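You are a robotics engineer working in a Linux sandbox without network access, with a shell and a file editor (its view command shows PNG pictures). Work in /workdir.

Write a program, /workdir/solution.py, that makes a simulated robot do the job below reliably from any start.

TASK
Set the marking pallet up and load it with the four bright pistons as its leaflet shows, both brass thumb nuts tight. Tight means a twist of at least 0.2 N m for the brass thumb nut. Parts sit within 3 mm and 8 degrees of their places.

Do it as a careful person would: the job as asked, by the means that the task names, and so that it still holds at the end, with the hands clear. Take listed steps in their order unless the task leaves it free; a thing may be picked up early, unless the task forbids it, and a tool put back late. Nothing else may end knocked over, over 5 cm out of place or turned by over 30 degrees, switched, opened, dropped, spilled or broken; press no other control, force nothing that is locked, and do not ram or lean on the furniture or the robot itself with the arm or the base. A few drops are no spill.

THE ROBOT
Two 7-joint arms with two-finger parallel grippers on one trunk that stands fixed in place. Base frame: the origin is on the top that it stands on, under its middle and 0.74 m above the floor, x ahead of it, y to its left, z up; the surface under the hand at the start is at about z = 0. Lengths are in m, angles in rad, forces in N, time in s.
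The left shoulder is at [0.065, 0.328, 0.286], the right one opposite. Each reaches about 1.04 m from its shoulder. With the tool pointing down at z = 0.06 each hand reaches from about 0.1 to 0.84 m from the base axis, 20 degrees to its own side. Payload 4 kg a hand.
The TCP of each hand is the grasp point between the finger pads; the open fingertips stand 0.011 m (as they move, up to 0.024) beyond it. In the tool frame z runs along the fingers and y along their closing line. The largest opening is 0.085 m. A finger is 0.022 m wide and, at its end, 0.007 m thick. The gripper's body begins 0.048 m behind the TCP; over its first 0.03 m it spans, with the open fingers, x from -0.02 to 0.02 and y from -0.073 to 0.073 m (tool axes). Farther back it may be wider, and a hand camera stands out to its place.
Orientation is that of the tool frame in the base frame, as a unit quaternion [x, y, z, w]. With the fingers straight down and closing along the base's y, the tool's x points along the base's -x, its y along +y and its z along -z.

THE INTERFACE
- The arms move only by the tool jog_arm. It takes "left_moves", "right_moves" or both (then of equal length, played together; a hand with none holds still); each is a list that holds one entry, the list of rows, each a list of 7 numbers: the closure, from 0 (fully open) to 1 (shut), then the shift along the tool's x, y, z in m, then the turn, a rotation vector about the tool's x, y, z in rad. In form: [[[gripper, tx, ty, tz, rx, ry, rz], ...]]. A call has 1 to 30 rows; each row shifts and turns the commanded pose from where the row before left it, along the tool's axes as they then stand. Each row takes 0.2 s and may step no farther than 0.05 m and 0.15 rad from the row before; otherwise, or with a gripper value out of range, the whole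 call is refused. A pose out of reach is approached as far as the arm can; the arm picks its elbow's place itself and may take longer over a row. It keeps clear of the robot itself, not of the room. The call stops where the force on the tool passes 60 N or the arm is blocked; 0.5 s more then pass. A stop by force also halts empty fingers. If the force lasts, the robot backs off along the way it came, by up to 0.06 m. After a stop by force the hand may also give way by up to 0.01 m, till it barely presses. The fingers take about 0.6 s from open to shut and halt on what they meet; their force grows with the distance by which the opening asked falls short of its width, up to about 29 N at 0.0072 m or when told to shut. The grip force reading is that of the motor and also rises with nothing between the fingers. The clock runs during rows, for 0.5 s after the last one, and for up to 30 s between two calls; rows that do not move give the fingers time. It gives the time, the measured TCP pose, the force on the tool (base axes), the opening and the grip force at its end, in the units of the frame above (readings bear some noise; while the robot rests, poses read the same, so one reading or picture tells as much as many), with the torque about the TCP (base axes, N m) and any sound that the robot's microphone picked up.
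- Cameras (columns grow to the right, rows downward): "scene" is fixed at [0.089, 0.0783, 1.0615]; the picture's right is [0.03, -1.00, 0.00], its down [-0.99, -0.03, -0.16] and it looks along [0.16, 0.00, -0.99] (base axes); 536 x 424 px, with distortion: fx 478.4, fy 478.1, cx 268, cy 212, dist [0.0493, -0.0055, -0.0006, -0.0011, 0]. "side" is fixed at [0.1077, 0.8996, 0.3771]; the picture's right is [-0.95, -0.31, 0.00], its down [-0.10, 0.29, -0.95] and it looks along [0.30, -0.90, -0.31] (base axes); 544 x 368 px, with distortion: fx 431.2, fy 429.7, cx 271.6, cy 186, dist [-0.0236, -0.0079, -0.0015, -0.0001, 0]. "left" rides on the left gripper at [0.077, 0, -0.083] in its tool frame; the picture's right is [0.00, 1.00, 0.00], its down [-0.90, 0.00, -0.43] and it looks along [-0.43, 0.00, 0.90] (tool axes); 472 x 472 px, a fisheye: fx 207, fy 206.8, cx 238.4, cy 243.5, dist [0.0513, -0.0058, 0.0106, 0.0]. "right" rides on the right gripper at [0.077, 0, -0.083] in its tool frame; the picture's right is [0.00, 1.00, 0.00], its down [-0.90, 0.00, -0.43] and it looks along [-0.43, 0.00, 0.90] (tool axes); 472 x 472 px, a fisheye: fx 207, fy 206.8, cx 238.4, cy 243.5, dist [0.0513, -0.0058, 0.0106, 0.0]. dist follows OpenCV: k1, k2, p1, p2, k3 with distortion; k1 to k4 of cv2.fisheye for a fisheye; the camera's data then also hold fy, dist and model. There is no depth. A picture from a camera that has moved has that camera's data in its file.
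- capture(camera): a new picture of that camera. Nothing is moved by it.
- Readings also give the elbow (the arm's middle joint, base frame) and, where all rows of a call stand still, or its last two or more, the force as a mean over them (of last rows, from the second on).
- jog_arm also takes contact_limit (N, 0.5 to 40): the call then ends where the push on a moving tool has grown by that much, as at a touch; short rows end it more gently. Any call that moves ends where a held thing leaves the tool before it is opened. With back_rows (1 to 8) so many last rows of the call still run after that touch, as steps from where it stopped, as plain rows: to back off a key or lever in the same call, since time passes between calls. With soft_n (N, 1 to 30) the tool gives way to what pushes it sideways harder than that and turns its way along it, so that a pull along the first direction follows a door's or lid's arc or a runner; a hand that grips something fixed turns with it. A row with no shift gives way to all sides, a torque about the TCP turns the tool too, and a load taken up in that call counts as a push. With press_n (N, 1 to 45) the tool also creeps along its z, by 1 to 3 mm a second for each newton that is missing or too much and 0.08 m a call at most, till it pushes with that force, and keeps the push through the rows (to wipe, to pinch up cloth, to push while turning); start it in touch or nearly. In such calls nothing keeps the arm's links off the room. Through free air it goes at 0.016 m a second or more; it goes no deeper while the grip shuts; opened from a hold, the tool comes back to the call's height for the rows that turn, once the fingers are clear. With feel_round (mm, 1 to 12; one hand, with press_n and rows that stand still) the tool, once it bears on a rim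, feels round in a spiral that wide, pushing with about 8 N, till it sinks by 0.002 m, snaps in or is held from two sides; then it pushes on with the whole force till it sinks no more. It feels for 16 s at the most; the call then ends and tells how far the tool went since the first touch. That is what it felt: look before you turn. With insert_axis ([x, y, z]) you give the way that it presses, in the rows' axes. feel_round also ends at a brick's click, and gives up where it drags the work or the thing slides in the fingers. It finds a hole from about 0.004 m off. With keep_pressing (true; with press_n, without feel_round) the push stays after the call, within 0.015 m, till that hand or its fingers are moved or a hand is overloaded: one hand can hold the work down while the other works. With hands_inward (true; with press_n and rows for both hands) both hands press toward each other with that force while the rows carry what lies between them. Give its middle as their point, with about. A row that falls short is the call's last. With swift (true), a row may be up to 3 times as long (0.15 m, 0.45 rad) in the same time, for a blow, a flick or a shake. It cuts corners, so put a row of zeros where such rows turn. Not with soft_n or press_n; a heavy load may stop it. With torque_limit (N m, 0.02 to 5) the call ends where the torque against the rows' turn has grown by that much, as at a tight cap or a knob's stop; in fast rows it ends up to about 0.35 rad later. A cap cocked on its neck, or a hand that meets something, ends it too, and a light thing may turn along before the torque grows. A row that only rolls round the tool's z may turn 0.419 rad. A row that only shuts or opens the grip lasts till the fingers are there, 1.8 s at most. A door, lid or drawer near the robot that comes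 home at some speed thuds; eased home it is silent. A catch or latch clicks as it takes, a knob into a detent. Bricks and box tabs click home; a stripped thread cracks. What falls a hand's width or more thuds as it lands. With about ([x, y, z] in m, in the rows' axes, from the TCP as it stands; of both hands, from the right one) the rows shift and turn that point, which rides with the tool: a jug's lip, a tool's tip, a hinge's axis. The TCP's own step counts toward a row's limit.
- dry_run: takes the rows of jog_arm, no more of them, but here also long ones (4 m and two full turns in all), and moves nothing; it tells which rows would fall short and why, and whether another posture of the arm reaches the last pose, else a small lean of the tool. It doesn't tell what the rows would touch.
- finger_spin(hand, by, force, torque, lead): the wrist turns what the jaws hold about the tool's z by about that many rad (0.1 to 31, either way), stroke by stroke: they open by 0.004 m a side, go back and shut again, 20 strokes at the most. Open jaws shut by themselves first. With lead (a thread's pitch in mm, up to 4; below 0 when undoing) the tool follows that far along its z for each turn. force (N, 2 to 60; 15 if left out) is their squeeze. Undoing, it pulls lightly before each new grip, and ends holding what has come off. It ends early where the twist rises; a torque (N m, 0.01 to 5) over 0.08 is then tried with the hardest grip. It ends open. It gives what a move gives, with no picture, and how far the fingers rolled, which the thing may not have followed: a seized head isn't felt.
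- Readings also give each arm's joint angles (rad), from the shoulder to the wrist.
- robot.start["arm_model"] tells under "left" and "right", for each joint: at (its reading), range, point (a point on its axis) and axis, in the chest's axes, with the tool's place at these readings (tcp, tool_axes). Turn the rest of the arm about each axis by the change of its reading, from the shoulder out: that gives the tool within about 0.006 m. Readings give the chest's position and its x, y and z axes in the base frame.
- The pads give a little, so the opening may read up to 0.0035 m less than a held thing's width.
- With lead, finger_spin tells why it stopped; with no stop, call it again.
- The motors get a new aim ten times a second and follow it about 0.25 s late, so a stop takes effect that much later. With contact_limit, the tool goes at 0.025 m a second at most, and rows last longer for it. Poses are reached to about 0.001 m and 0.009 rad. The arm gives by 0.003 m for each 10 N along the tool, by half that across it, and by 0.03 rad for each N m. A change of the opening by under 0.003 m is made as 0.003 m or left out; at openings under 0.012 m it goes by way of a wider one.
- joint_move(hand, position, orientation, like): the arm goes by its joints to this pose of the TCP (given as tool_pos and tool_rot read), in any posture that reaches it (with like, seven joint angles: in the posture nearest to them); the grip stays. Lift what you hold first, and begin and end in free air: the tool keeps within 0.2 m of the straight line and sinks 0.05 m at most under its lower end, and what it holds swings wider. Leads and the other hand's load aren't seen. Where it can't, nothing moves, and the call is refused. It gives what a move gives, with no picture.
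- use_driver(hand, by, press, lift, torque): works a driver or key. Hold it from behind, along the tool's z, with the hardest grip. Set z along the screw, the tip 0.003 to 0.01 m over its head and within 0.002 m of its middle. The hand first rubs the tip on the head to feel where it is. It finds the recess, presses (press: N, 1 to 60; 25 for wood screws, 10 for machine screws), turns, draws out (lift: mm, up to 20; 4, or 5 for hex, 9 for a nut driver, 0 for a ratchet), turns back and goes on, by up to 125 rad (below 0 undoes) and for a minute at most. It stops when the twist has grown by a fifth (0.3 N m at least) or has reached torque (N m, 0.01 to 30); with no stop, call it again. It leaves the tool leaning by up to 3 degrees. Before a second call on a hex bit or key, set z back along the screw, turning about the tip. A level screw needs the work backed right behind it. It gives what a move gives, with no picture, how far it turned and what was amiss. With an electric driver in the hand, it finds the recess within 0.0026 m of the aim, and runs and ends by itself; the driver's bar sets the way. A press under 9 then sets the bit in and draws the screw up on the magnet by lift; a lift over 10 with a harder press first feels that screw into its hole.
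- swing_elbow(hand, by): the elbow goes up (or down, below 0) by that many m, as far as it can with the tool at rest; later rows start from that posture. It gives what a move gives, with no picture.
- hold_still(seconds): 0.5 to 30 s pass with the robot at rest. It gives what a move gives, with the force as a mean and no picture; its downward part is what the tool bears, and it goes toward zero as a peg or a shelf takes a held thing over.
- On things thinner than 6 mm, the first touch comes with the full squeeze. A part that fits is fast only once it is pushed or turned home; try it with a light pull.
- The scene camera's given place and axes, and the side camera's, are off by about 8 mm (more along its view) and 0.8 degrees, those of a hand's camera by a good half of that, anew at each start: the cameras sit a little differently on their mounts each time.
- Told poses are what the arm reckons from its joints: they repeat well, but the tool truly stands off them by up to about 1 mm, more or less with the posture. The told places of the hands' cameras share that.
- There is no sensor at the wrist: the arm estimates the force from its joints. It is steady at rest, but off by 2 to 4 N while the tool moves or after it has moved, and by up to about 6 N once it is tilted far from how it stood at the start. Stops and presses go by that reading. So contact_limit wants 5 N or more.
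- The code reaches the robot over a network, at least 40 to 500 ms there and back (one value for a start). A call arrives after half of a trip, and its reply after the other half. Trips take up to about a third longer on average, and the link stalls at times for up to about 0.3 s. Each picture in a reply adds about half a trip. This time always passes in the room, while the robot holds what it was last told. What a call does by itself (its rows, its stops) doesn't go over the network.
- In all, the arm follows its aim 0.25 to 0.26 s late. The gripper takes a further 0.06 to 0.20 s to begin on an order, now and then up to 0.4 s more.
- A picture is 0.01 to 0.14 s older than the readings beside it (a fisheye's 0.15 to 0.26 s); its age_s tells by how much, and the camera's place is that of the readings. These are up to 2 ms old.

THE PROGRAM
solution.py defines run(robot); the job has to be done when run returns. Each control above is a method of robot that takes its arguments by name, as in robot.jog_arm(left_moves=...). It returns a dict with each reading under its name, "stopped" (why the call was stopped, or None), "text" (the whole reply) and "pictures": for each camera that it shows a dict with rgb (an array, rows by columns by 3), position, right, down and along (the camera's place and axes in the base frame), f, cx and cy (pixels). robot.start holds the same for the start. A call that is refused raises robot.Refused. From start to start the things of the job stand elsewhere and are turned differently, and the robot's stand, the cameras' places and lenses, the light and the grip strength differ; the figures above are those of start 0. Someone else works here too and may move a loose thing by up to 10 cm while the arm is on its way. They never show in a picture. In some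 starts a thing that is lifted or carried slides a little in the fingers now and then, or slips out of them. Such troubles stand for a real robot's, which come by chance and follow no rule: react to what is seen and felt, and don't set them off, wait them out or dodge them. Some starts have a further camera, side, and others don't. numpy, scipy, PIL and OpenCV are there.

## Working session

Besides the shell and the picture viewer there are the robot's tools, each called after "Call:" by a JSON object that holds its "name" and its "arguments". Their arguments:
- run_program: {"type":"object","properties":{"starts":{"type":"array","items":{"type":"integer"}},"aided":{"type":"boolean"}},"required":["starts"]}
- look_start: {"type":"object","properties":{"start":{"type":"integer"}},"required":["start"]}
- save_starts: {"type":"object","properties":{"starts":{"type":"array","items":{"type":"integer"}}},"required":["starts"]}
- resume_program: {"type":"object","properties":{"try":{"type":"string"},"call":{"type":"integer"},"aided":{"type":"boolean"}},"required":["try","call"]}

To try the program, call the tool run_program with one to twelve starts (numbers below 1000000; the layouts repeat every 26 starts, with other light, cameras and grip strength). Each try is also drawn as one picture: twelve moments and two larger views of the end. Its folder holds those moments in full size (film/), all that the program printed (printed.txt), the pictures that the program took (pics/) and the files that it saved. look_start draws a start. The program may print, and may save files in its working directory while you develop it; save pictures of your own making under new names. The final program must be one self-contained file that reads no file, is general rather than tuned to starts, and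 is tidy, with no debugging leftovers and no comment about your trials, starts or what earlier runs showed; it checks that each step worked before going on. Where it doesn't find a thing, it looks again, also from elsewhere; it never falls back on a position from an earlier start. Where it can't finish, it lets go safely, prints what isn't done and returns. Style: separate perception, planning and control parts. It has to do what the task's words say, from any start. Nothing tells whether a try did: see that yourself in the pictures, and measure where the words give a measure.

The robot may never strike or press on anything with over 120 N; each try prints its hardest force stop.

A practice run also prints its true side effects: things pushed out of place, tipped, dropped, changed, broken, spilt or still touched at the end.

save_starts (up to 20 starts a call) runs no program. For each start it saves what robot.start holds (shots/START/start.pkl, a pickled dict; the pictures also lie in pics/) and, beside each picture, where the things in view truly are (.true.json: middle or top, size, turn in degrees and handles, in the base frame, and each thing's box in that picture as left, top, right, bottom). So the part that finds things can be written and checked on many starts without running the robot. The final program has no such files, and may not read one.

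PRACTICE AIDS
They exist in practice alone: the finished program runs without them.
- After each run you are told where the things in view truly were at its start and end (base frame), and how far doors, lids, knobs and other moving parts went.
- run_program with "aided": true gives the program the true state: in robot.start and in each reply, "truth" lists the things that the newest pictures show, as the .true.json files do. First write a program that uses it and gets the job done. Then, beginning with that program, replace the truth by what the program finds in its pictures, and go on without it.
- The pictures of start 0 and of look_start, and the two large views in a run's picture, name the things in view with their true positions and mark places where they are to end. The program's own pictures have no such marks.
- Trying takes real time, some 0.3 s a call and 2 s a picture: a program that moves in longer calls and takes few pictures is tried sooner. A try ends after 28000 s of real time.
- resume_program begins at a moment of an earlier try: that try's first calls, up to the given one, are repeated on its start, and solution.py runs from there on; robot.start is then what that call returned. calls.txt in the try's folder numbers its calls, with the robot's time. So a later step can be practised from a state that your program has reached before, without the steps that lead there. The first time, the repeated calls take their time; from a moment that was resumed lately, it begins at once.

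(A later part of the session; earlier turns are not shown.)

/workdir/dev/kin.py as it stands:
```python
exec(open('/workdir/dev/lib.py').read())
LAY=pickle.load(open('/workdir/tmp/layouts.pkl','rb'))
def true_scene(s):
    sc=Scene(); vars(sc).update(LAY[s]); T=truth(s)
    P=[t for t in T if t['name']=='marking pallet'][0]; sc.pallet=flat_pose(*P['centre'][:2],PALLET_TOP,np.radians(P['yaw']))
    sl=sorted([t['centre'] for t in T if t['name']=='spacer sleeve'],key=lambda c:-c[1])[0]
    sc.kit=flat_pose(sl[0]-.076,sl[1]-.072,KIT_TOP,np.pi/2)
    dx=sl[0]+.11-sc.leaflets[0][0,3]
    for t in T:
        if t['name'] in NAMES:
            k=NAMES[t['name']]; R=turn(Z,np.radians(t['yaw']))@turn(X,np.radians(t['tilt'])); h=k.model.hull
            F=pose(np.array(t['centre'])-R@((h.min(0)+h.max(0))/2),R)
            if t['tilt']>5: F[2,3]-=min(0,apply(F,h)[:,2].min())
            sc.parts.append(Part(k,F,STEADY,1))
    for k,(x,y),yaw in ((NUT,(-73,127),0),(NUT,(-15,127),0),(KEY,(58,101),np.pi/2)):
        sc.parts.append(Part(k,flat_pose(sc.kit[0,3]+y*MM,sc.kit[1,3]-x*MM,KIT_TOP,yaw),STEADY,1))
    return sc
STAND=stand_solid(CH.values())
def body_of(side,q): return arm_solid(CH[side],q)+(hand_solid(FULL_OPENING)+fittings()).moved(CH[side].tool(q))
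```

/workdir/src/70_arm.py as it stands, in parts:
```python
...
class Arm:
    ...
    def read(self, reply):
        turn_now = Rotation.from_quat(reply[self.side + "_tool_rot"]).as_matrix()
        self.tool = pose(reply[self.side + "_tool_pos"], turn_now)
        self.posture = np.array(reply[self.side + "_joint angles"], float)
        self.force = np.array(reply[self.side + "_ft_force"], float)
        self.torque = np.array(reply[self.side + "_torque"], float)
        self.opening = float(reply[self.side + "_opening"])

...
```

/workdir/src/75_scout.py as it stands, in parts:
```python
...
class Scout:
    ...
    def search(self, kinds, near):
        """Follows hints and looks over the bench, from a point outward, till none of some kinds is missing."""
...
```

View /workdir/tmp/p.png

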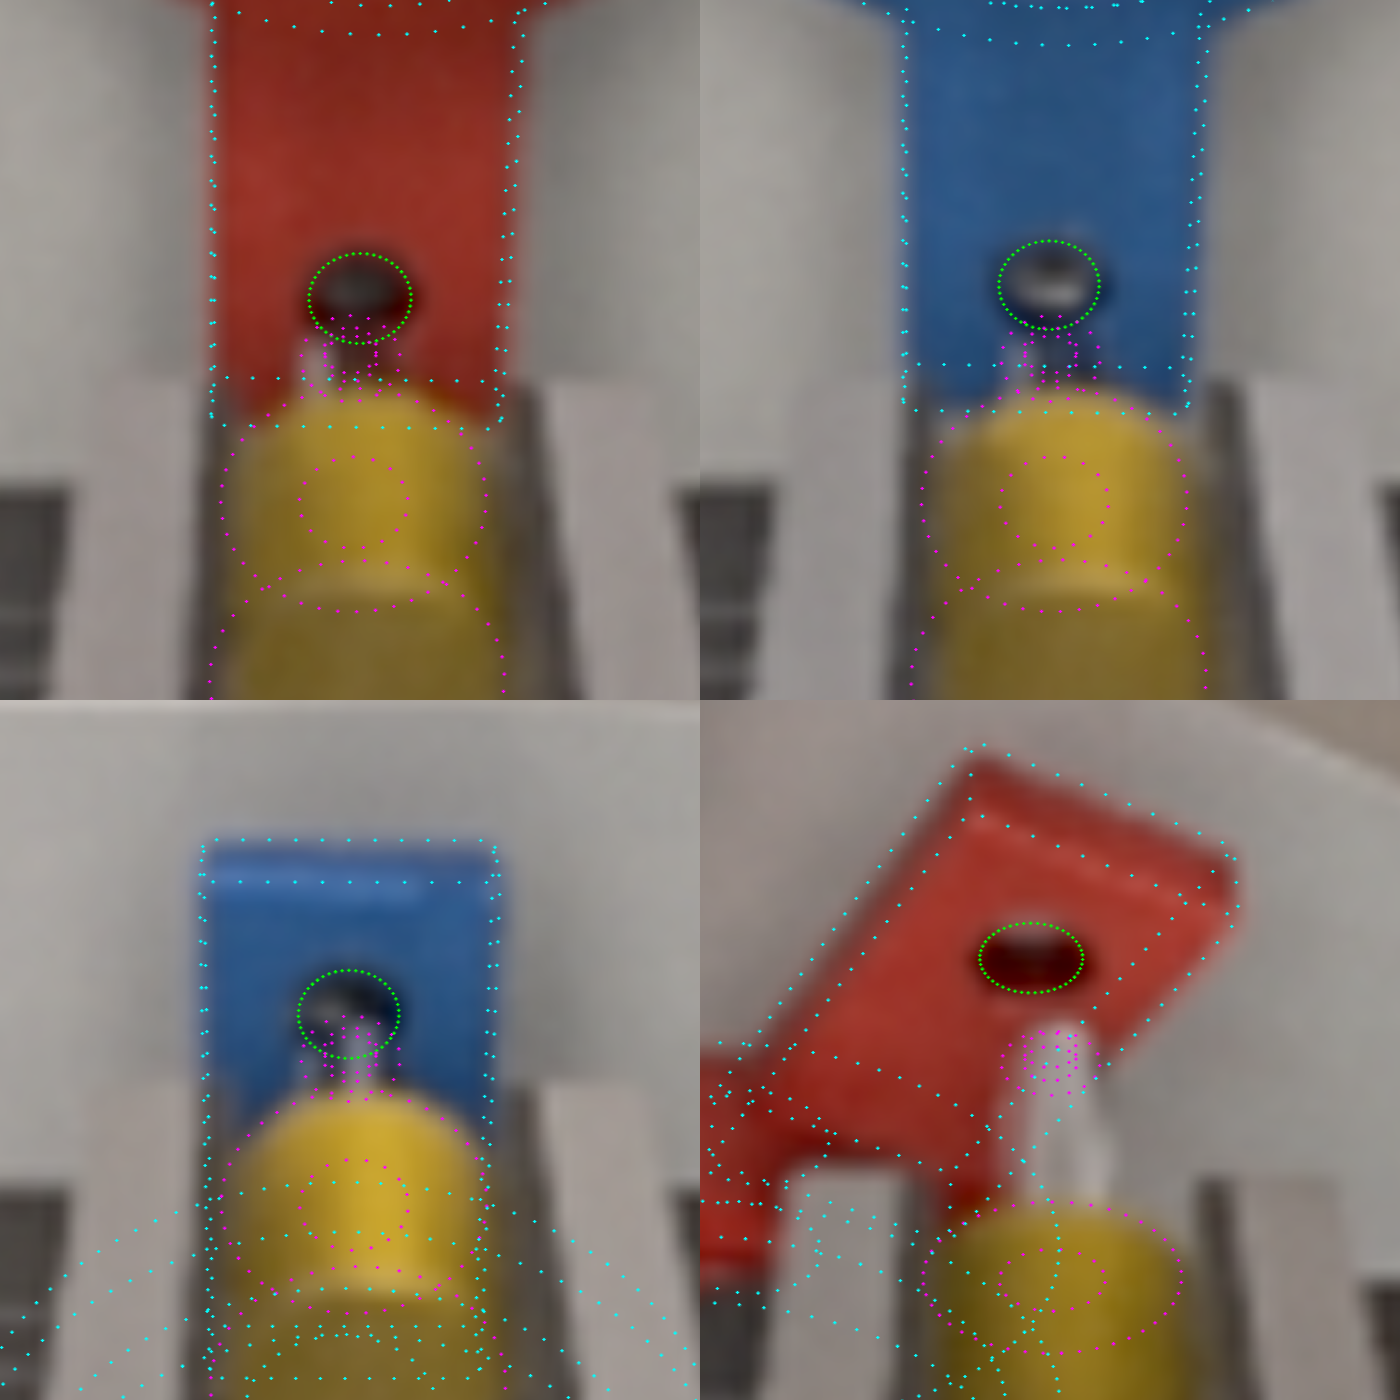

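```bash
cd /workdir && cat > dev/feel.py <<'EOF'
import glob,re,sys
for f in sorted(glob.glob('/workdir/runs/*/printed.txt')):
    if int(f.split('/')[-2][:3])<int(sys.argv[1]): continue
    L=open(f).read().split('\n'); pick=''
    for i,l in enumerate(L):
        if l.startswith('== PICK'): pick=re.sub(r'\(.*\) yaw.*pitch','p',l[8:])[:28]
        if 'feel_round' in l:
            prev=re.search(r'e\[(.*?)\]',L[i-1]); nxt=re.search(r'e\[(.*?)\]',L[i+1])
            print(f.split('/')[-2],l.split()[0],pick.ljust(28),'before',prev and prev.group(1).split()[-1],'|',(l.split('went:')[-1] if 'went' in l else l[-80:]).replace('| stopped in row 2:','')[:70],'| after',nxt and nxt.group(1).split()[-1])
EOF
python3 dev/feel.py 15; grep -c "== PUT" runs/0[23]*/printed.txt | awk -F: '{s+=$2} END{print s}'; cat tmp/o1 tmp/o2 | tail -n +4 | cut -c1-330
```

```text
016_start17 #292 key p 0 goal 0.3s            before 13.9 |  [-0.0003, -0.0007, -0.0119]  it sank and bears again, or is held from | after 1.9
016_start17 #314 spacer sleeve p 0 goal 0.4s  before 71.9 |  [0.0, 0.0012, -0.0003]  it sank and bears again, or is held from two  | after 0.2
016_start17 #357 spacer sleeve p 0 goal 0.0s  before 73.6 |  [-0.0008, 0.003, -0.0722]  it sank and bears again, or is held from t | after 1.2
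016_start17 #379 spacer sleeve p 0 goal 0.1s  before 72.7 |  [-0.0003, 0.0029, -0.072]  it sank and bears again, or is held from t | after 0.5
017_start17 #314 spacer sleeve p 0 goal 0.4s  before 56.8 |  [0.0005, -0.0007, -0.0559]  it sank and bears again, or is held from  | after 0.9
020_start10 #116 red spigot p 0 goal 0.1s     before 12.5 |  [0.0007, 0.0012, 0.0002] | after 3.
020_start10 #189 index pin p 8 goal 4.2s      before 16.2 |  [-0.0036, 0.0006, -0.0159]  it sank and bears again, or is held from  | after 0.3
020_start10 #353 spacer sleeve p 0 goal 0.4s  before 57.8 |  [0.0007, -0.0002, -0.0557]  it sank and bears again, or is held from  | after 2.1
020_start4 #97 red spigot p 15 goal 2.8s    before 12.6 |  [-0.0014, 0.0003, -0.0102]  it sank and bears again, or is held from  | after 2.5
020_start4 #121 red spigot p 50 goal 2.3s    before 6.3 |  [-0.0002, -0.0002, -0.005]  it sank and bears again, or is held from  | after 1.
020_start4 #143 index pin p 0 goal 1.4s      before 4.1 |  [-0.0015, 0.0023, -0.0059]  it sank and bears again, or is held from  | after 0.3
020_start4 #147 index pin p 0 goal 1.4s      before 11.6 |  [0.0005, -0.0029, -0.0098]  it sank and bears again, or is held from  | after 1.7
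021_start14 #315 key p 8 goal 1.1s            before 14. |  [0.0009, 0.0005, -0.0119]  it sank and bears again, or is held from t | after 1.5
021_start14 #338 spacer sleeve p 8 goal 1.0s  before 72.5 |  [-0.0003, -0.001, -0.0003]  it sank and bears again, or is held from  | after 1.
021_start18 #109 red spigot p 0 goal 0.8s     before 12.9 |   #109 r jog_a {'press_n': 10, 'feel_round': 3.0} [304.9  18.7  62.1]  | after 2.5
021_start18 #199 index pin p 40 goal 4.8s     before 5.4 |  [-0.003, -0.0022, -0.0163]  it sank and bears again, or is held from  | after -0.2
021_start18 #250 wide piston p 8 goal 0.2s    before 15.6 |  [0.0026, -0.0007, -0.0057]  it sank and bears again, or is held from  | after 8.7
021_start18 #252 wide piston p 8 goal 0.2s    before 8.7 |  [-0.0042, 0.0019, -0.0027]  it sank and bears again, or is held from  | after 2.9
021_start25 #170 index pin p 0 goal 2.4s      before 4.4 |  [-0.0011, 0.0027, -0.0158]  it sank and bears again, or is held from  | after -0.4
021_start25 #195 index pin p 60 goal 0.9s     before 4.6 |  [-0.0025, 0.0022, -0.0071]  it sank and bears again, or is held from  | after -0.3
021_start25 #199 index pin p 60 goal 0.9s     before 10.9 |  [-0.002, 0.0, -0.0024] | after 8.3
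021_start25 #201 index pin p 60 goal 0.9s     before 8.3 |  [-0.001, -0.0012, -0.0019] | after 6.7
021_start25 #214 index pin p 60 goal 0.9s     before 16.3 |  [-0.0012, 0.0048, -0.0068]  it sank and bears again, or is held from  | after 9.4
021_start25 #216 index pin p 60 goal 0.9s     before 9.4 |  [0.0023, -0.0018, -0.0096]  it sank and bears again, or is held from  | after -0.2
021_start25 #260 wide piston p 22 goal 33.4s  before 6.2 |  [-0.0003, -0.0011, -0.0003] | after 5.5
021_start25 #262 wide piston p 22 goal 33.4s  before 5.5 |  [0.0012, 0.0006, 0.0] | after 5.5
021_start25 #314 narrow piston p 30 goal 2.9s before 15.9 |  [0.0002, -0.0026, -0.0001] | after 15.
021_start25 #316 narrow piston p 30 goal 2.9s before 15. |  [0.0009, 0.001, 0.0003] | after 14.8
021_start25 #327 narrow piston p 30 goal 2.9s before 15.9 |  [-0.003, -0.0005, -0.0003] | after 16.
021_start25 #329 narrow piston p 30 goal 2.9s before 16. |  [0.0027, 0.0009, -0.0004] | after 15.4
021_start25 #340 narrow piston p 30 goal 2.9s before 16. |  [-0.0003, -0.0029, -0.0002] | after 15.2
021_start25 #342 narrow piston p 30 goal 2.9s before 15.2 |  [-0.0022, 0.0013, 0.0] | after 15.1
021_start25 #399 narrow piston p 8 goal 0.9s  before 16.1 |  [-0.0072, -0.0012, -0.0006] | after 15.6
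021_start25 #401 narrow piston p 8 goal 0.9s  before 15.6 |  [0.0015, -0.0019, -0.0004] | after 15.2
021_start25 #412 narrow piston p 8 goal 0.9s  before 15.8 |  [0.0002, -0.0025, -0.0002] | after 15.3
021_start25 #414 narrow piston p 8 goal 0.9s  before 15.3 |  [0.0074, 0.0015, 0.0001] | after 15.2
021_start25 #425 narrow piston p 8 goal 0.9s  before 15.7 |  [-0.001, -0.0029, -0.0001] | after 15.7
021_start25 #427 narrow piston p 8 goal 0.9s  before 15.7 |  [-0.0007, -0.0032, -0.0001] | after 15.3
021_start25 #463 narrow piston p 8 goal 0.7s  before 16.3 |  [-0.0008, -0.0086, -0.0012] | after 15.1
021_start25 #465 narrow piston p 8 goal 0.7s  before 15.1 |  [-0.0009, -0.0025, -0.0008] | after 12.9
021_start25 #476 narrow piston p 8 goal 0.7s  before 15.7 |  [-0.0029, -0.0006, -0.0001] | after 15.3
021_start25 #478 narrow piston p 8 goal 0.7s  before 15.3 |  [-0.0034, -0.0003, -0.0001] | after 15.4
021_start25 #490 narrow piston p 8 goal 0.7s  before 16. |  [-0.003, -0.001, -0.0002] | after 15.9
021_start25 #492 narrow piston p 8 goal 0.7s  before 15.9 |  [-0.0028, 0.0005, -0.0001] | after 15.7
021_start25 #537 narrow piston p 8 goal 0.8s  before 15.7 |  [0.0, -0.0003, -0.0001] | after 15.4
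021_start25 #539 narrow piston p 8 goal 0.8s  before 15.4 |  [-0.0001, -0.0027, 0.0001] | after 15.2
021_start25 #550 narrow piston p 8 goal 0.8s  before 15.9 |  [-0.0033, 0.0008, -0.0002] | after 15.9
021_start25 #552 narrow piston p 8 goal 0.8s  before 15.9 |  [-0.0028, -0.0017, -0.0004] | after 15.5
021_start25 #563 narrow piston p 8 goal 0.8s  before 15.9 |  [-0.0034, 0.0007, -0.0002] | after 15.7
021_start25 #565 narrow piston p 8 goal 0.8s  before 15.7 |  [0.0014, 0.0004, -0.0001] | after 15.6
021_start25 #601 narrow piston p 8 goal 0.8s  before 15.9 |  [-0.0029, 0.0003, 0.0] | after 15.8
021_start25 #603 narrow piston p 8 goal 0.8s  before 15.8 |  [-0.0035, -0.0082, -0.0019] | after 13.7
021_start25 #614 narrow piston p 8 goal 0.8s  before 16.7 |  [-0.0041, -0.005, -0.0082]  it sank and bears again, or is held from  | after 8.3
021_start25 #616 narrow piston p 8 goal 0.8s  before 8.3 |  [-0.0023, -0.0005, -0.0041]  it sank and bears again, or is held from | after 4.1
021_start25 #627 narrow piston p 8 goal 0.8s  before 12.6 |  [0.0018, 0.0022, -0.0064]  it sank and bears again, or is held from t | after 5.7
021_start25 #629 narrow piston p 8 goal 0.8s  before 5.7 |  [-0.0042, 0.0016, -0.0038]  it sank and bears again, or is held from  | after 1.7
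021_start25 #701 spacer sleeve p 0 goal 0.6s  before 56.5 |  [-0.0011, 0.0009, -0.0002]  it sank and bears again, or is held from  | after 0.8
021_start25 #723 spacer sleeve p 15 goal 1.4s before 73.2 |  [-0.0021, -0.0003, -0.0715]  it sank and bears again, or is held from | after 1.9
021_start25 #796 index pin p 60 goal 1.2s     before 17.4 |  [0.0021, 0.0019, -0.0063]  it sank and bears again, or is held from t | after 11.5
021_start25 #798 index pin p 60 goal 1.2s     before 11.5 |  [-0.0027, -0.0044, -0.0081]  it sank and bears again, or is held from | after 3.
021_start25 #822 mask plate p 0 goal 0.8s     before 13.3 |  [0.0008, -0.0022, -0.0113]  it sank and bears again, or is held from  | after 1.5
021_start4 #159 index pin p 0 goal 1.5s      before 16.4 |  [-0.0007, -0.0014, -0.0001]  it sank and bears again, or is held from | after 0.7
021_start9 #200 index pin p 15 goal 6.9s     before 10.7 |  [-0.0022, -0.0005, -0.0099]  it sank and bears again, or is held from | after 0.5
021_start9 #243 wide piston p 30 goal 4.3s   before 14.9 |  [0.0016, 0.0011, -0.0002] | after 2.
021_start9 #309 key p 0 goal 0.9s            before 17.6 |  [0.0025, 0.0003, -0.0115]  it sank and bears again, or is held from t | after 5.2
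021_start9 #311 key p 0 goal 0.9s            before 5.2 |  [-0.0003, 0.0002, -0.0003] | after 4.9
021_start9 #322 key p 0 goal 0.9s            before 18.1 |  [0.0011, -0.0013, -0.0116]  it sank and bears again, or is held from  | after 6.5
021_start9 #324 key p 0 goal 0.9s            before 6.5 |  [-0.0013, 0.0019, 0.0]  it sank and bears again, or is held from two  | after 6.6
021_start9 #335 key p 0 goal 0.9s            before 18. |  [-0.0009, 0.0013, 0.0001] | after 6.2
021_start9 #337 key p 0 goal 0.9s            before 6.2 |  [-0.0012, -0.0019, -0.0001] | after 6.1
021_start9 #367 key p 0 goal 0.0s            before 13.7 |  [-0.0024, 0.0001, -0.0121]  it sank and bears again, or is held from  | after 1.7
021_start9 #389 spacer sleeve p 8 goal 1.0s  before 58.2 |  [0.0002, 0.0006, -0.0558]  it sank and bears again, or is held from t | after 2.4
021_start9 #411 spacer sleeve p 8 goal 0.2s  before 72.6 |  [-0.002, -0.0024, -0.0714]  it sank and bears again, or is held from  | after 1.2
021_start9 #440 mask plate p 0 goal 0.9s     before 4.4 |  [-0.0017, -0.001, -0.0016]  it sank and bears again, or is held from  | after 2.5
022_start13 #339 key p 8 goal 1.1s            before 14.2 |  [-0.0003, -0.0022, -0.012]  it sank and bears again, or is held from  | after 1.8
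022_start13 #478 thumb nut p 8 goal 2.7s      before 12.5 |  [-0.0008, -0.0014, -0.0007]  it sank and bears again, or is held from | after 3.9
022_start19 #170 index pin p 40 goal 2.6s     before 11.2 |  [0.0011, 0.0029, -0.007]  it sank and bears again, or is held from tw | after 4.3
022_start19 #208 index pin p 0 goal 0.8s      before 17.2 |  [0.0025, -0.0011, -0.0057]  it sank and bears again, or is held from  | after 11.3
022_start19 #363 key p 15 goal 2.4s           before 14.9 |  [-0.0011, -0.0003, -0.0117]  it sank and bears again, or is held from | after 2.9
022_start19 #385 spacer sleeve p 0 goal 0.7s  before 57.4 |  [-0.0011, -0.0005, -0.0557]  it sank and bears again, or is held from | after 1.6
022_start4 #161 red spigot p 50 goal 6.7s    before 10. |  [-0.0003, -0.0042, -0.0106]  it sank and bears again, or is held from | after -0.1
022_start4 #183 index pin p 0 goal 1.8s      before 17.1 |  [-0.0003, -0.0012, 0.0]  it sank and bears again, or is held from two | after 1.5
022_start4 #206 index pin p 0 goal 1.8s      before 17.6 |  [-0.0014, 0.0014, 0.0002]  it sank and bears again, or is held from t | after 2.3
022_start4 #302 index pin p 50 goal 1.0s     before 12.3 |  [0.0011, -0.0009, -0.0098]  it sank and bears again, or is held from  | after 2.2
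022_start4 #428 key p 0 goal 1.1s            before 15.1 |  [-0.0008, 0.0011, -0.0118]  it sank and bears again, or is held from  | after 3.3
022_start6 #113 red spigot p 22 goal 3.6s    before 12.2 |  [-0.0003, 0.0018, -0.0089]  it sank and bears again, or is held from  | after 3.
022_start6 #342 spacer sleeve p 0 goal 0.6s  before 57.4 |  [-0.0013, -0.0002, 0.0]  it sank and bears again, or is held from two | after 1.5
023_start18 #379 spacer sleeve p 0 goal 0.6s  before 57.6 |  [0.0008, 0.0004, -0.0557]  it sank and bears again, or is held from t | after 1.9
023_start2 #385 key p 0 goal 0.8s            before 13.4 |  [-0.0017, 0.0006, -0.0118]  it sank and bears again, or is held from  | after 1.5
023_start2 #433 spacer sleeve p 8 goal 0.7s  before 57.2 |  [-0.0014, 0.0002, -0.0003]  it sank and bears again, or is held from  | after 1.3
023_start25 #49 blue spigot p 8 goal 2.1s    before 10.2 |  [0.0009, 0.0002, -0.0087]  it sank and bears again, or is held from t | after 1.1
023_start25 #193 index pin p 60 goal 1.1s     before 15.5 |  [0.0012, -0.0008, -0.0064]  it sank and bears again, or is held from  | after 8.7
023_start25 #195 index pin p 60 goal 1.1s     before 8.7 |  [-0.0003, -0.0002, -0.0007] | after 2.9
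023_start25 #352 key p 8 goal 1.1s            before 14.2 |  [-0.0023, 0.0009, -0.012]  it sank and bears again, or is held from t | after 2.4
023_start25 #382 spacer sleeve p 0 goal 0.7s  before 72.3 |  [-0.0003, -0.0023, -0.0717]  it sank and bears again, or is held from | after 0.4
023_start5 #69 blue spigot p 22 goal 4.5s   before 10.8 |  [-0.0004, 0.0042, -0.0106]  it sank and bears again, or is held from  | after 0.1
023_start5 #440 spacer sleeve p 0 goal 0.6s  before 57.4 |  [0.0007, 0.0, -0.0558]  it sank and bears again, or is held from two  | after 1.4
023_start5 #462 spacer sleeve p 8 goal 0.2s  before 72.1 |  [-0.0021, -0.0013, -0.0163]  it sank and bears again, or is held from | after 0.6
023_start9 #260 wide piston p 30 goal 4.4s   before 14.6 |  [-0.0005, 0.0017, -0.013]  it sank and bears again, or is held from t | after 1.4
023_start9 #384 spacer sleeve p 0 goal 0.1s  before 57.2 |  [-0.0015, 0.0005, 0.0]  it sank and bears again, or is held from two  | after 1.7
025_start1 #686 spacer sleeve p 50 goal 42.3 before 58.1 |  [0.0006, 0.0002, -0.0558]  it sank and bears again, or is held from t | after 2.1
028_start36 #972 wide piston p 8 grip 0 goal  before 20.4 |  [-0.0007, -0.0025, -0.0003] | after 19.8
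028_start36 #974 wide piston p 8 grip 0 goal  before 19.8 |  [0.0009, -0.0023, -0.0001] | after 17.4
028_start36 #985 wide piston p 8 grip 0 goal  before 15.2 |  [0.0022, -0.002, -0.0001] | after 15.2
028_start36 #987 wide piston p 8 grip 0 goal  before 15.2 |  [-0.0034, 0.0, 0.0] | after 14.8
028_start36 #998 wide piston p 8 grip 0 goal  before 14.8 |  [0.0031, 0.0038, 0.0] | after 14.4
028_start36 #1000 wide piston p 8 grip 0 goal  before 14.4 |  [-0.0032, 0.0003, 0.0003] | after 14.2
028_start36 #1011 wide piston p 8 grip 0 goal  before 13.7 |  [0.0011, 0.0063, -0.0002] | after 13.4
028_start36 #1013 wide piston p 8 grip 0 goal  before 13.4 |  [-0.0036, 0.0005, 0.0002] | after 13.6
028_start36 #1458 spacer sleeve p 0 grip 0 goa before 57.8 |  [-0.0011, 0.0002, 0.0]  it sank and bears again, or is held from two  | after 2.5
028_start38 #257 index pin p 0 grip 0 goal 1. before 17.2 |  [-0.0003, -0.0011, -0.0158]  it sank and bears again, or is held from | after 1.1
028_start38 #400 wide piston p 15 grip 0 goal before 13.4 |  [0.0003, 0.001, -0.0108]  it sank and bears again, or is held from tw | after 2.2
028_start38 #1547 spacer sleeve p 72 grip 0 go before 55.2 |  [-0.0008, 0.0003, 0.0]  it sank and bears again, or is held from two  | after 0.2
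029_start52 #343 key p 0 grip 0 goal 1.1s     before 14.1 |   #343 r jog_a {'press_n': 10, 'feel_round': 3.0} [253.6 -20.7  64.1]  | after 2.3
029_start52 #371 spacer sleeve p 22 grip 0 go before 57.5 |   #371 r jog_a {'press_n': 10, 'feel_round': 3.0} [340.7 159.9  74.5]  | after 1.7
029_start52 #393 spacer sleeve p 15 grip 0 go before 57.4 |   #393 r jog_a {'press_n': 10, 'feel_round': 3.0} [339.8 -17.7  75.8]  | after 1.9
029_start53 #99 red spigot p 22 grip 1 goal  before 12.1 |  [-0.0025, 0.0013, -0.01]  it sank and bears again, or is held from tw | after 2.
029_start53 #167 index pin p 0 grip 0 goal 0. before 17.7 |  [-0.0024, 0.0005, -0.0159]  it sank and bears again, or is held from  | after 1.7
029_start53 #347 key p 0 grip 0 goal 1.1s     before 14.3 |  [-0.0014, -0.0002, -0.0119]  it sank and bears again, or is held from | after 2.
029_start53 #397 spacer sleeve p 0 grip 0 goa before 56.3 |  [0.0006, -0.0013, -0.0557]  it sank and bears again, or is held from  | after 0.5
029_start55 #344 key p 0 grip 0 goal 1.1s     before 14.2 |  [0.0005, -0.0019, -0.0118]  it sank and bears again, or is held from  | after 1.9
029_start59 #104 red spigot p 8 grip 0 goal 2 before 9.2 |  [-0.0002, 0.0001, -0.0097]  it sank and bears again, or is held from  | after 0.
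029_start59 #463 spacer sleeve p 0 grip 0 goa before 58.7 |  [0.0, 0.0009, -0.0559]  it sank and bears again, or is held from two  | after 2.7
029_start60 #205 index pin p 15 grip 0 goal 4 before 18.1 |  [-0.0008, 0.0009, -0.016]  it sank and bears again, or is held from t | after 1.9
030_start62 #361 spacer sleeve p 0 grip 0 goa before 56.8 |  [0.0011, -0.0001, -0.0556]  it sank and bears again, or is held from  | after 1.3
030_start62 #383 spacer sleeve p 0 grip 0 goa before 56.9 |  [0.0001, -0.0008, -0.0557]  it sank and bears again, or is held from  | after 1.2
030_start63 #325 key p 0 grip 0 goal 1.2s     before 13.8 |  [0.0004, 0.0009, -0.0118]  it sank and bears again, or is held from t | after 1.4
030_start63 #353 spacer sleeve p 8 grip 0 goa before 57.7 |  [-0.0003, -0.0003, -0.0558]  it sank and bears again, or is held from | after 1.9
030_start64 #207 index pin p 15 grip 0 goal 4 before 21.4 |  [-0.0028, -0.0034, -0.0087]  it sank and bears again, or is held from | after 12.2
030_start64 #209 index pin p 15 grip 0 goal 4 before 12.2 |  [0.0, 0.0038, -0.0071]  it sank and bears again, or is held from two  | after 4.6
030_start66 #119 red spigot p 8 grip 0 goal 2 before 10.1 |  [0.0021, 0.003, -0.0105]  it sank and bears again, or is held from tw | after -0.2
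030_start66 #340 key p 8 grip 0 goal 1.2s     before 14.6 |  [0.0007, -0.002, -0.0115]  it sank and bears again, or is held from t | after 3.1
030_start66 #368 spacer sleeve p 0 grip 0 goa before 57.7 |  [0.0002, -0.0013, -0.0556]  it sank and bears again, or is held from  | after 1.8
030_start66 #390 spacer sleeve p 8 grip 0 goa before 57.8 |  [-0.0005, -0.0007, -0.0557]  it sank and bears again, or is held from | after 1.9
030_start67 #346 key p 0 grip 0 goal 1.0s     before 13.5 |  [-0.0022, -0.0001, -0.0119]  it sank and bears again, or is held from | after 1.6
030_start67 #394 spacer sleeve p 8 grip 0 goa before 72.8 |  [-0.0002, -0.0011, -0.0003] | after 1.1
030_start67 #484 thumb nut p 0 grip 0 goal 0. before 12.1 |  [0.0032, 0.0005, -0.0086]  it sank and bears again, or is held from t | after 3.7
030_start67 #562 key p 0 grip 1 goal 1.3s     before 15.2 |  [-0.0011, -0.0002, -0.0119]  it sank and bears again, or is held from | after 3.
031_start68 #169 index pin p 15 grip 0 goal 4 before 18.2 |  [-0.0025, 0.0028, -0.0059]  it sank and bears again, or is held from  | after 12.
031_start68 #171 index pin p 15 grip 0 goal 4 before 12. |  [0.002, 0.0, -0.0095]  it sank and bears again, or is held from two s | after 2.3
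031_start69 #149 index pin p 22 grip 0 goal 4 before 16.6 |  [0.0015, 0.0047, -0.0059]  it sank and bears again, or is held from t | after 10.8
031_start69 #151 index pin p 22 grip 0 goal 4 before 10.8 |  [0.0003, -0.0036, -0.0101]  it sank and bears again, or is held from  | after 0.4
031_start69 #361 spacer sleeve p 0 grip 0 goa before 57.2 |  [0.0009, 0.0001, -0.0558]  it sank and bears again, or is held from t | after 1.3
031_start69 #383 spacer sleeve p 0 grip 0 goa before 56.9 |  [0.0012, -0.0002, -0.0002]  it sank and bears again, or is held from  | after 0.7
031_start72 #215 index pin p 8 grip 0 goal 1. before 16.9 |  [0.0014, 0.0023, -0.0027] | after 13.8
031_start72 #217 index pin p 8 grip 0 goal 1. before 13.8 |  [-0.0022, 0.0007, -0.0062]  it sank and bears again, or is held from  | after 6.4
031_start72 #446 narrow piston p 8 grip 0 goa before 5.1 |  [0.0039, 0.0014, -0.002]  it sank and bears again, or is held from tw | after 2.7
031_start72 #494 key p 0 grip 0 goal 1.1s     before 13.4 |  [-0.0024, -0.0003, -0.0118]  it sank and bears again, or is held from | after 1.4
031_start72 #522 spacer sleeve p 0 grip 0 goa before 56.4 |  [0.0005, 0.0006, -0.0558]  it sank and bears again, or is held from t | after 0.5
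031_start72 #544 spacer sleeve p 0 grip 0 goa before 57.8 |  [0.0006, -0.0003, -0.0557]  it sank and bears again, or is held from  | after 1.9
031_start74 #100 red spigot p 0 grip 0 goal 2 before 9.1 |  [-0.0004, 0.0021, -0.0015] | after -1.5
031_start74 #209 index pin p 22 grip 0 goal 3 before 17.2 |  [-0.0057, 0.0005, -0.008]  it sank and bears again, or is held from t | after 9.
031_start74 #213 index pin p 22 grip 0 goal 3 before 8.7 |  [-0.01, 0.0003, -0.0125]  it sank and bears again, or is held from tw | after -0.3
712
3 blu:l0.6/p0 blu:l0.6/p0 red:l0.7/p0 red:l0.7/p0 ind:l4.9/p30(10s) ind:l0.5/p0 ind:l0.8/p0 ind:l1.2/p8(5s) wid:l0.3/p8 wid:l2.8/p30(6s) nar:l0.9/p15 nar:l2.5/p30(4s) key:l0.2/p0 spa:l0.5/p8 spa:l0.4/p8 mas:l0.7/p8 thu:l1.2/p0 thu:l0.8/p0 39s
13 blu:l1.7/p0 blu:l0.5/p0 red:l0.4/p0 red:l0.7/p0 ind:l0.7/p0 ind:l0.8/p8 ind:l0.5/p0 ind:l1.0/p8 wid:l2.3/p22(10s) wid:l2.3/p22(5s) nar:l3.5/p30(5s) nar:l0.8/p15 key:l0.8/p8 spa:l0.5/p8 spa:l0.4/p8 mas:l0.4/p0 thu:l1.2/p0 thu:l0.8/p0 41s
14 blu:l0.6/p0 blu:l0.5/p0 red:l3.7/p8 red:l2.6/p8 ind:l1.1/p8 ind:l1.3/p0 ind:l0.8/p0 ind:l0.7/p0 wid:l0.9/p15 wid:l0.6/p8 nar:l1.4/p22 nar:l3.2/p30(6s) key:l0.8/p8 spa:l0.5/p8 spa:l0.4/p0 mas:l0.4/p0 thu:l0.9/p0 thu:l0.7/p0 30s
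15 blu:l4.9/p30(6s) blu:l0.9/p0 red:l1.3/p8 red:l4.3/p15(7s) ind:l1.1/p8(4s) ind:l0.7/p0 ind:l0.7/p0 ind:l1.4/p15 wid:l0.5/p8 wid:l1.2/p15(4s) nar:l0.7/p0 nar:l1.8/p30 key:l0.3/p0 spa:l0.3/p0 spa:l0.4/p8 mas:l0.4/p0 thu:l0.6/p0 thu:l0.8/p0 41s
16 blu:l3.7/p30(4s) blu:l1.0/p8 red:l1.3/p15 red:l0.8/p0 ind:l0.8/p0 ind:l3.0/p30(7s) ind:l1.5/p15(6s) ind:l1.7/p8(5s) wid:l1.7/p30 wid:l0.6/p8 nar:l0.4/p8 nar:l0.4/p8 key:l1.1/p8 spa:l0.3/p0 spa:l0.3/p0 mas:l0.5/p0 thu:l0.7/p0 thu:l0.7/p0 33s
17 blu:l1.8/p0 blu:l0.7/p0 red:l1.2/p15 red:l1.0/p8 ind:l0.8/p8 ind:l0.8/p0 ind:l1.8/p22 ind:l0.5/p0 wid:l0.4/p8 wid:l1.3/p8 nar:l0.3/p8 nar:l0.4/p8 key:l0.2/p0 spa:l0.4/p0 spa:l0.3/p0 mas:l0.5/p0 thu:l0.6/p0 thu:l0.6/p0 15s
```

```bash
cd /workdir; ps aux | grep plan.py | head; grep -c . tmp/o1 tmp/o2; grep FAIL tmp/o1 tmp/o2; wc -l src/*
```

```text
agent    31182  0.0  0.0   4320  2664 ?        S    03:53   0:00 grep plan.py
tmp/o1:4
tmp/o2:6
    18 src/00_head.py
   101 src/10_geometry.py
   160 src/15_solid.py
    95 src/20_chain.py
    47 src/25_hand.py
   211 src/30_parts.py
   138 src/40_camera.py
   136 src/45_fit.py
    14 src/47_calibrate.py
   121 src/50_layout.py
   194 src/55_detect.py
    60 src/56_ground.py
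   422 src/58_scene.py
   129 src/60_space.py
   324 src/65_planner.py
   152 src/70_arm.py
   163 src/75_scout.py
   314 src/80_handler.py
    79 src/90_job.py
  2878 total
```

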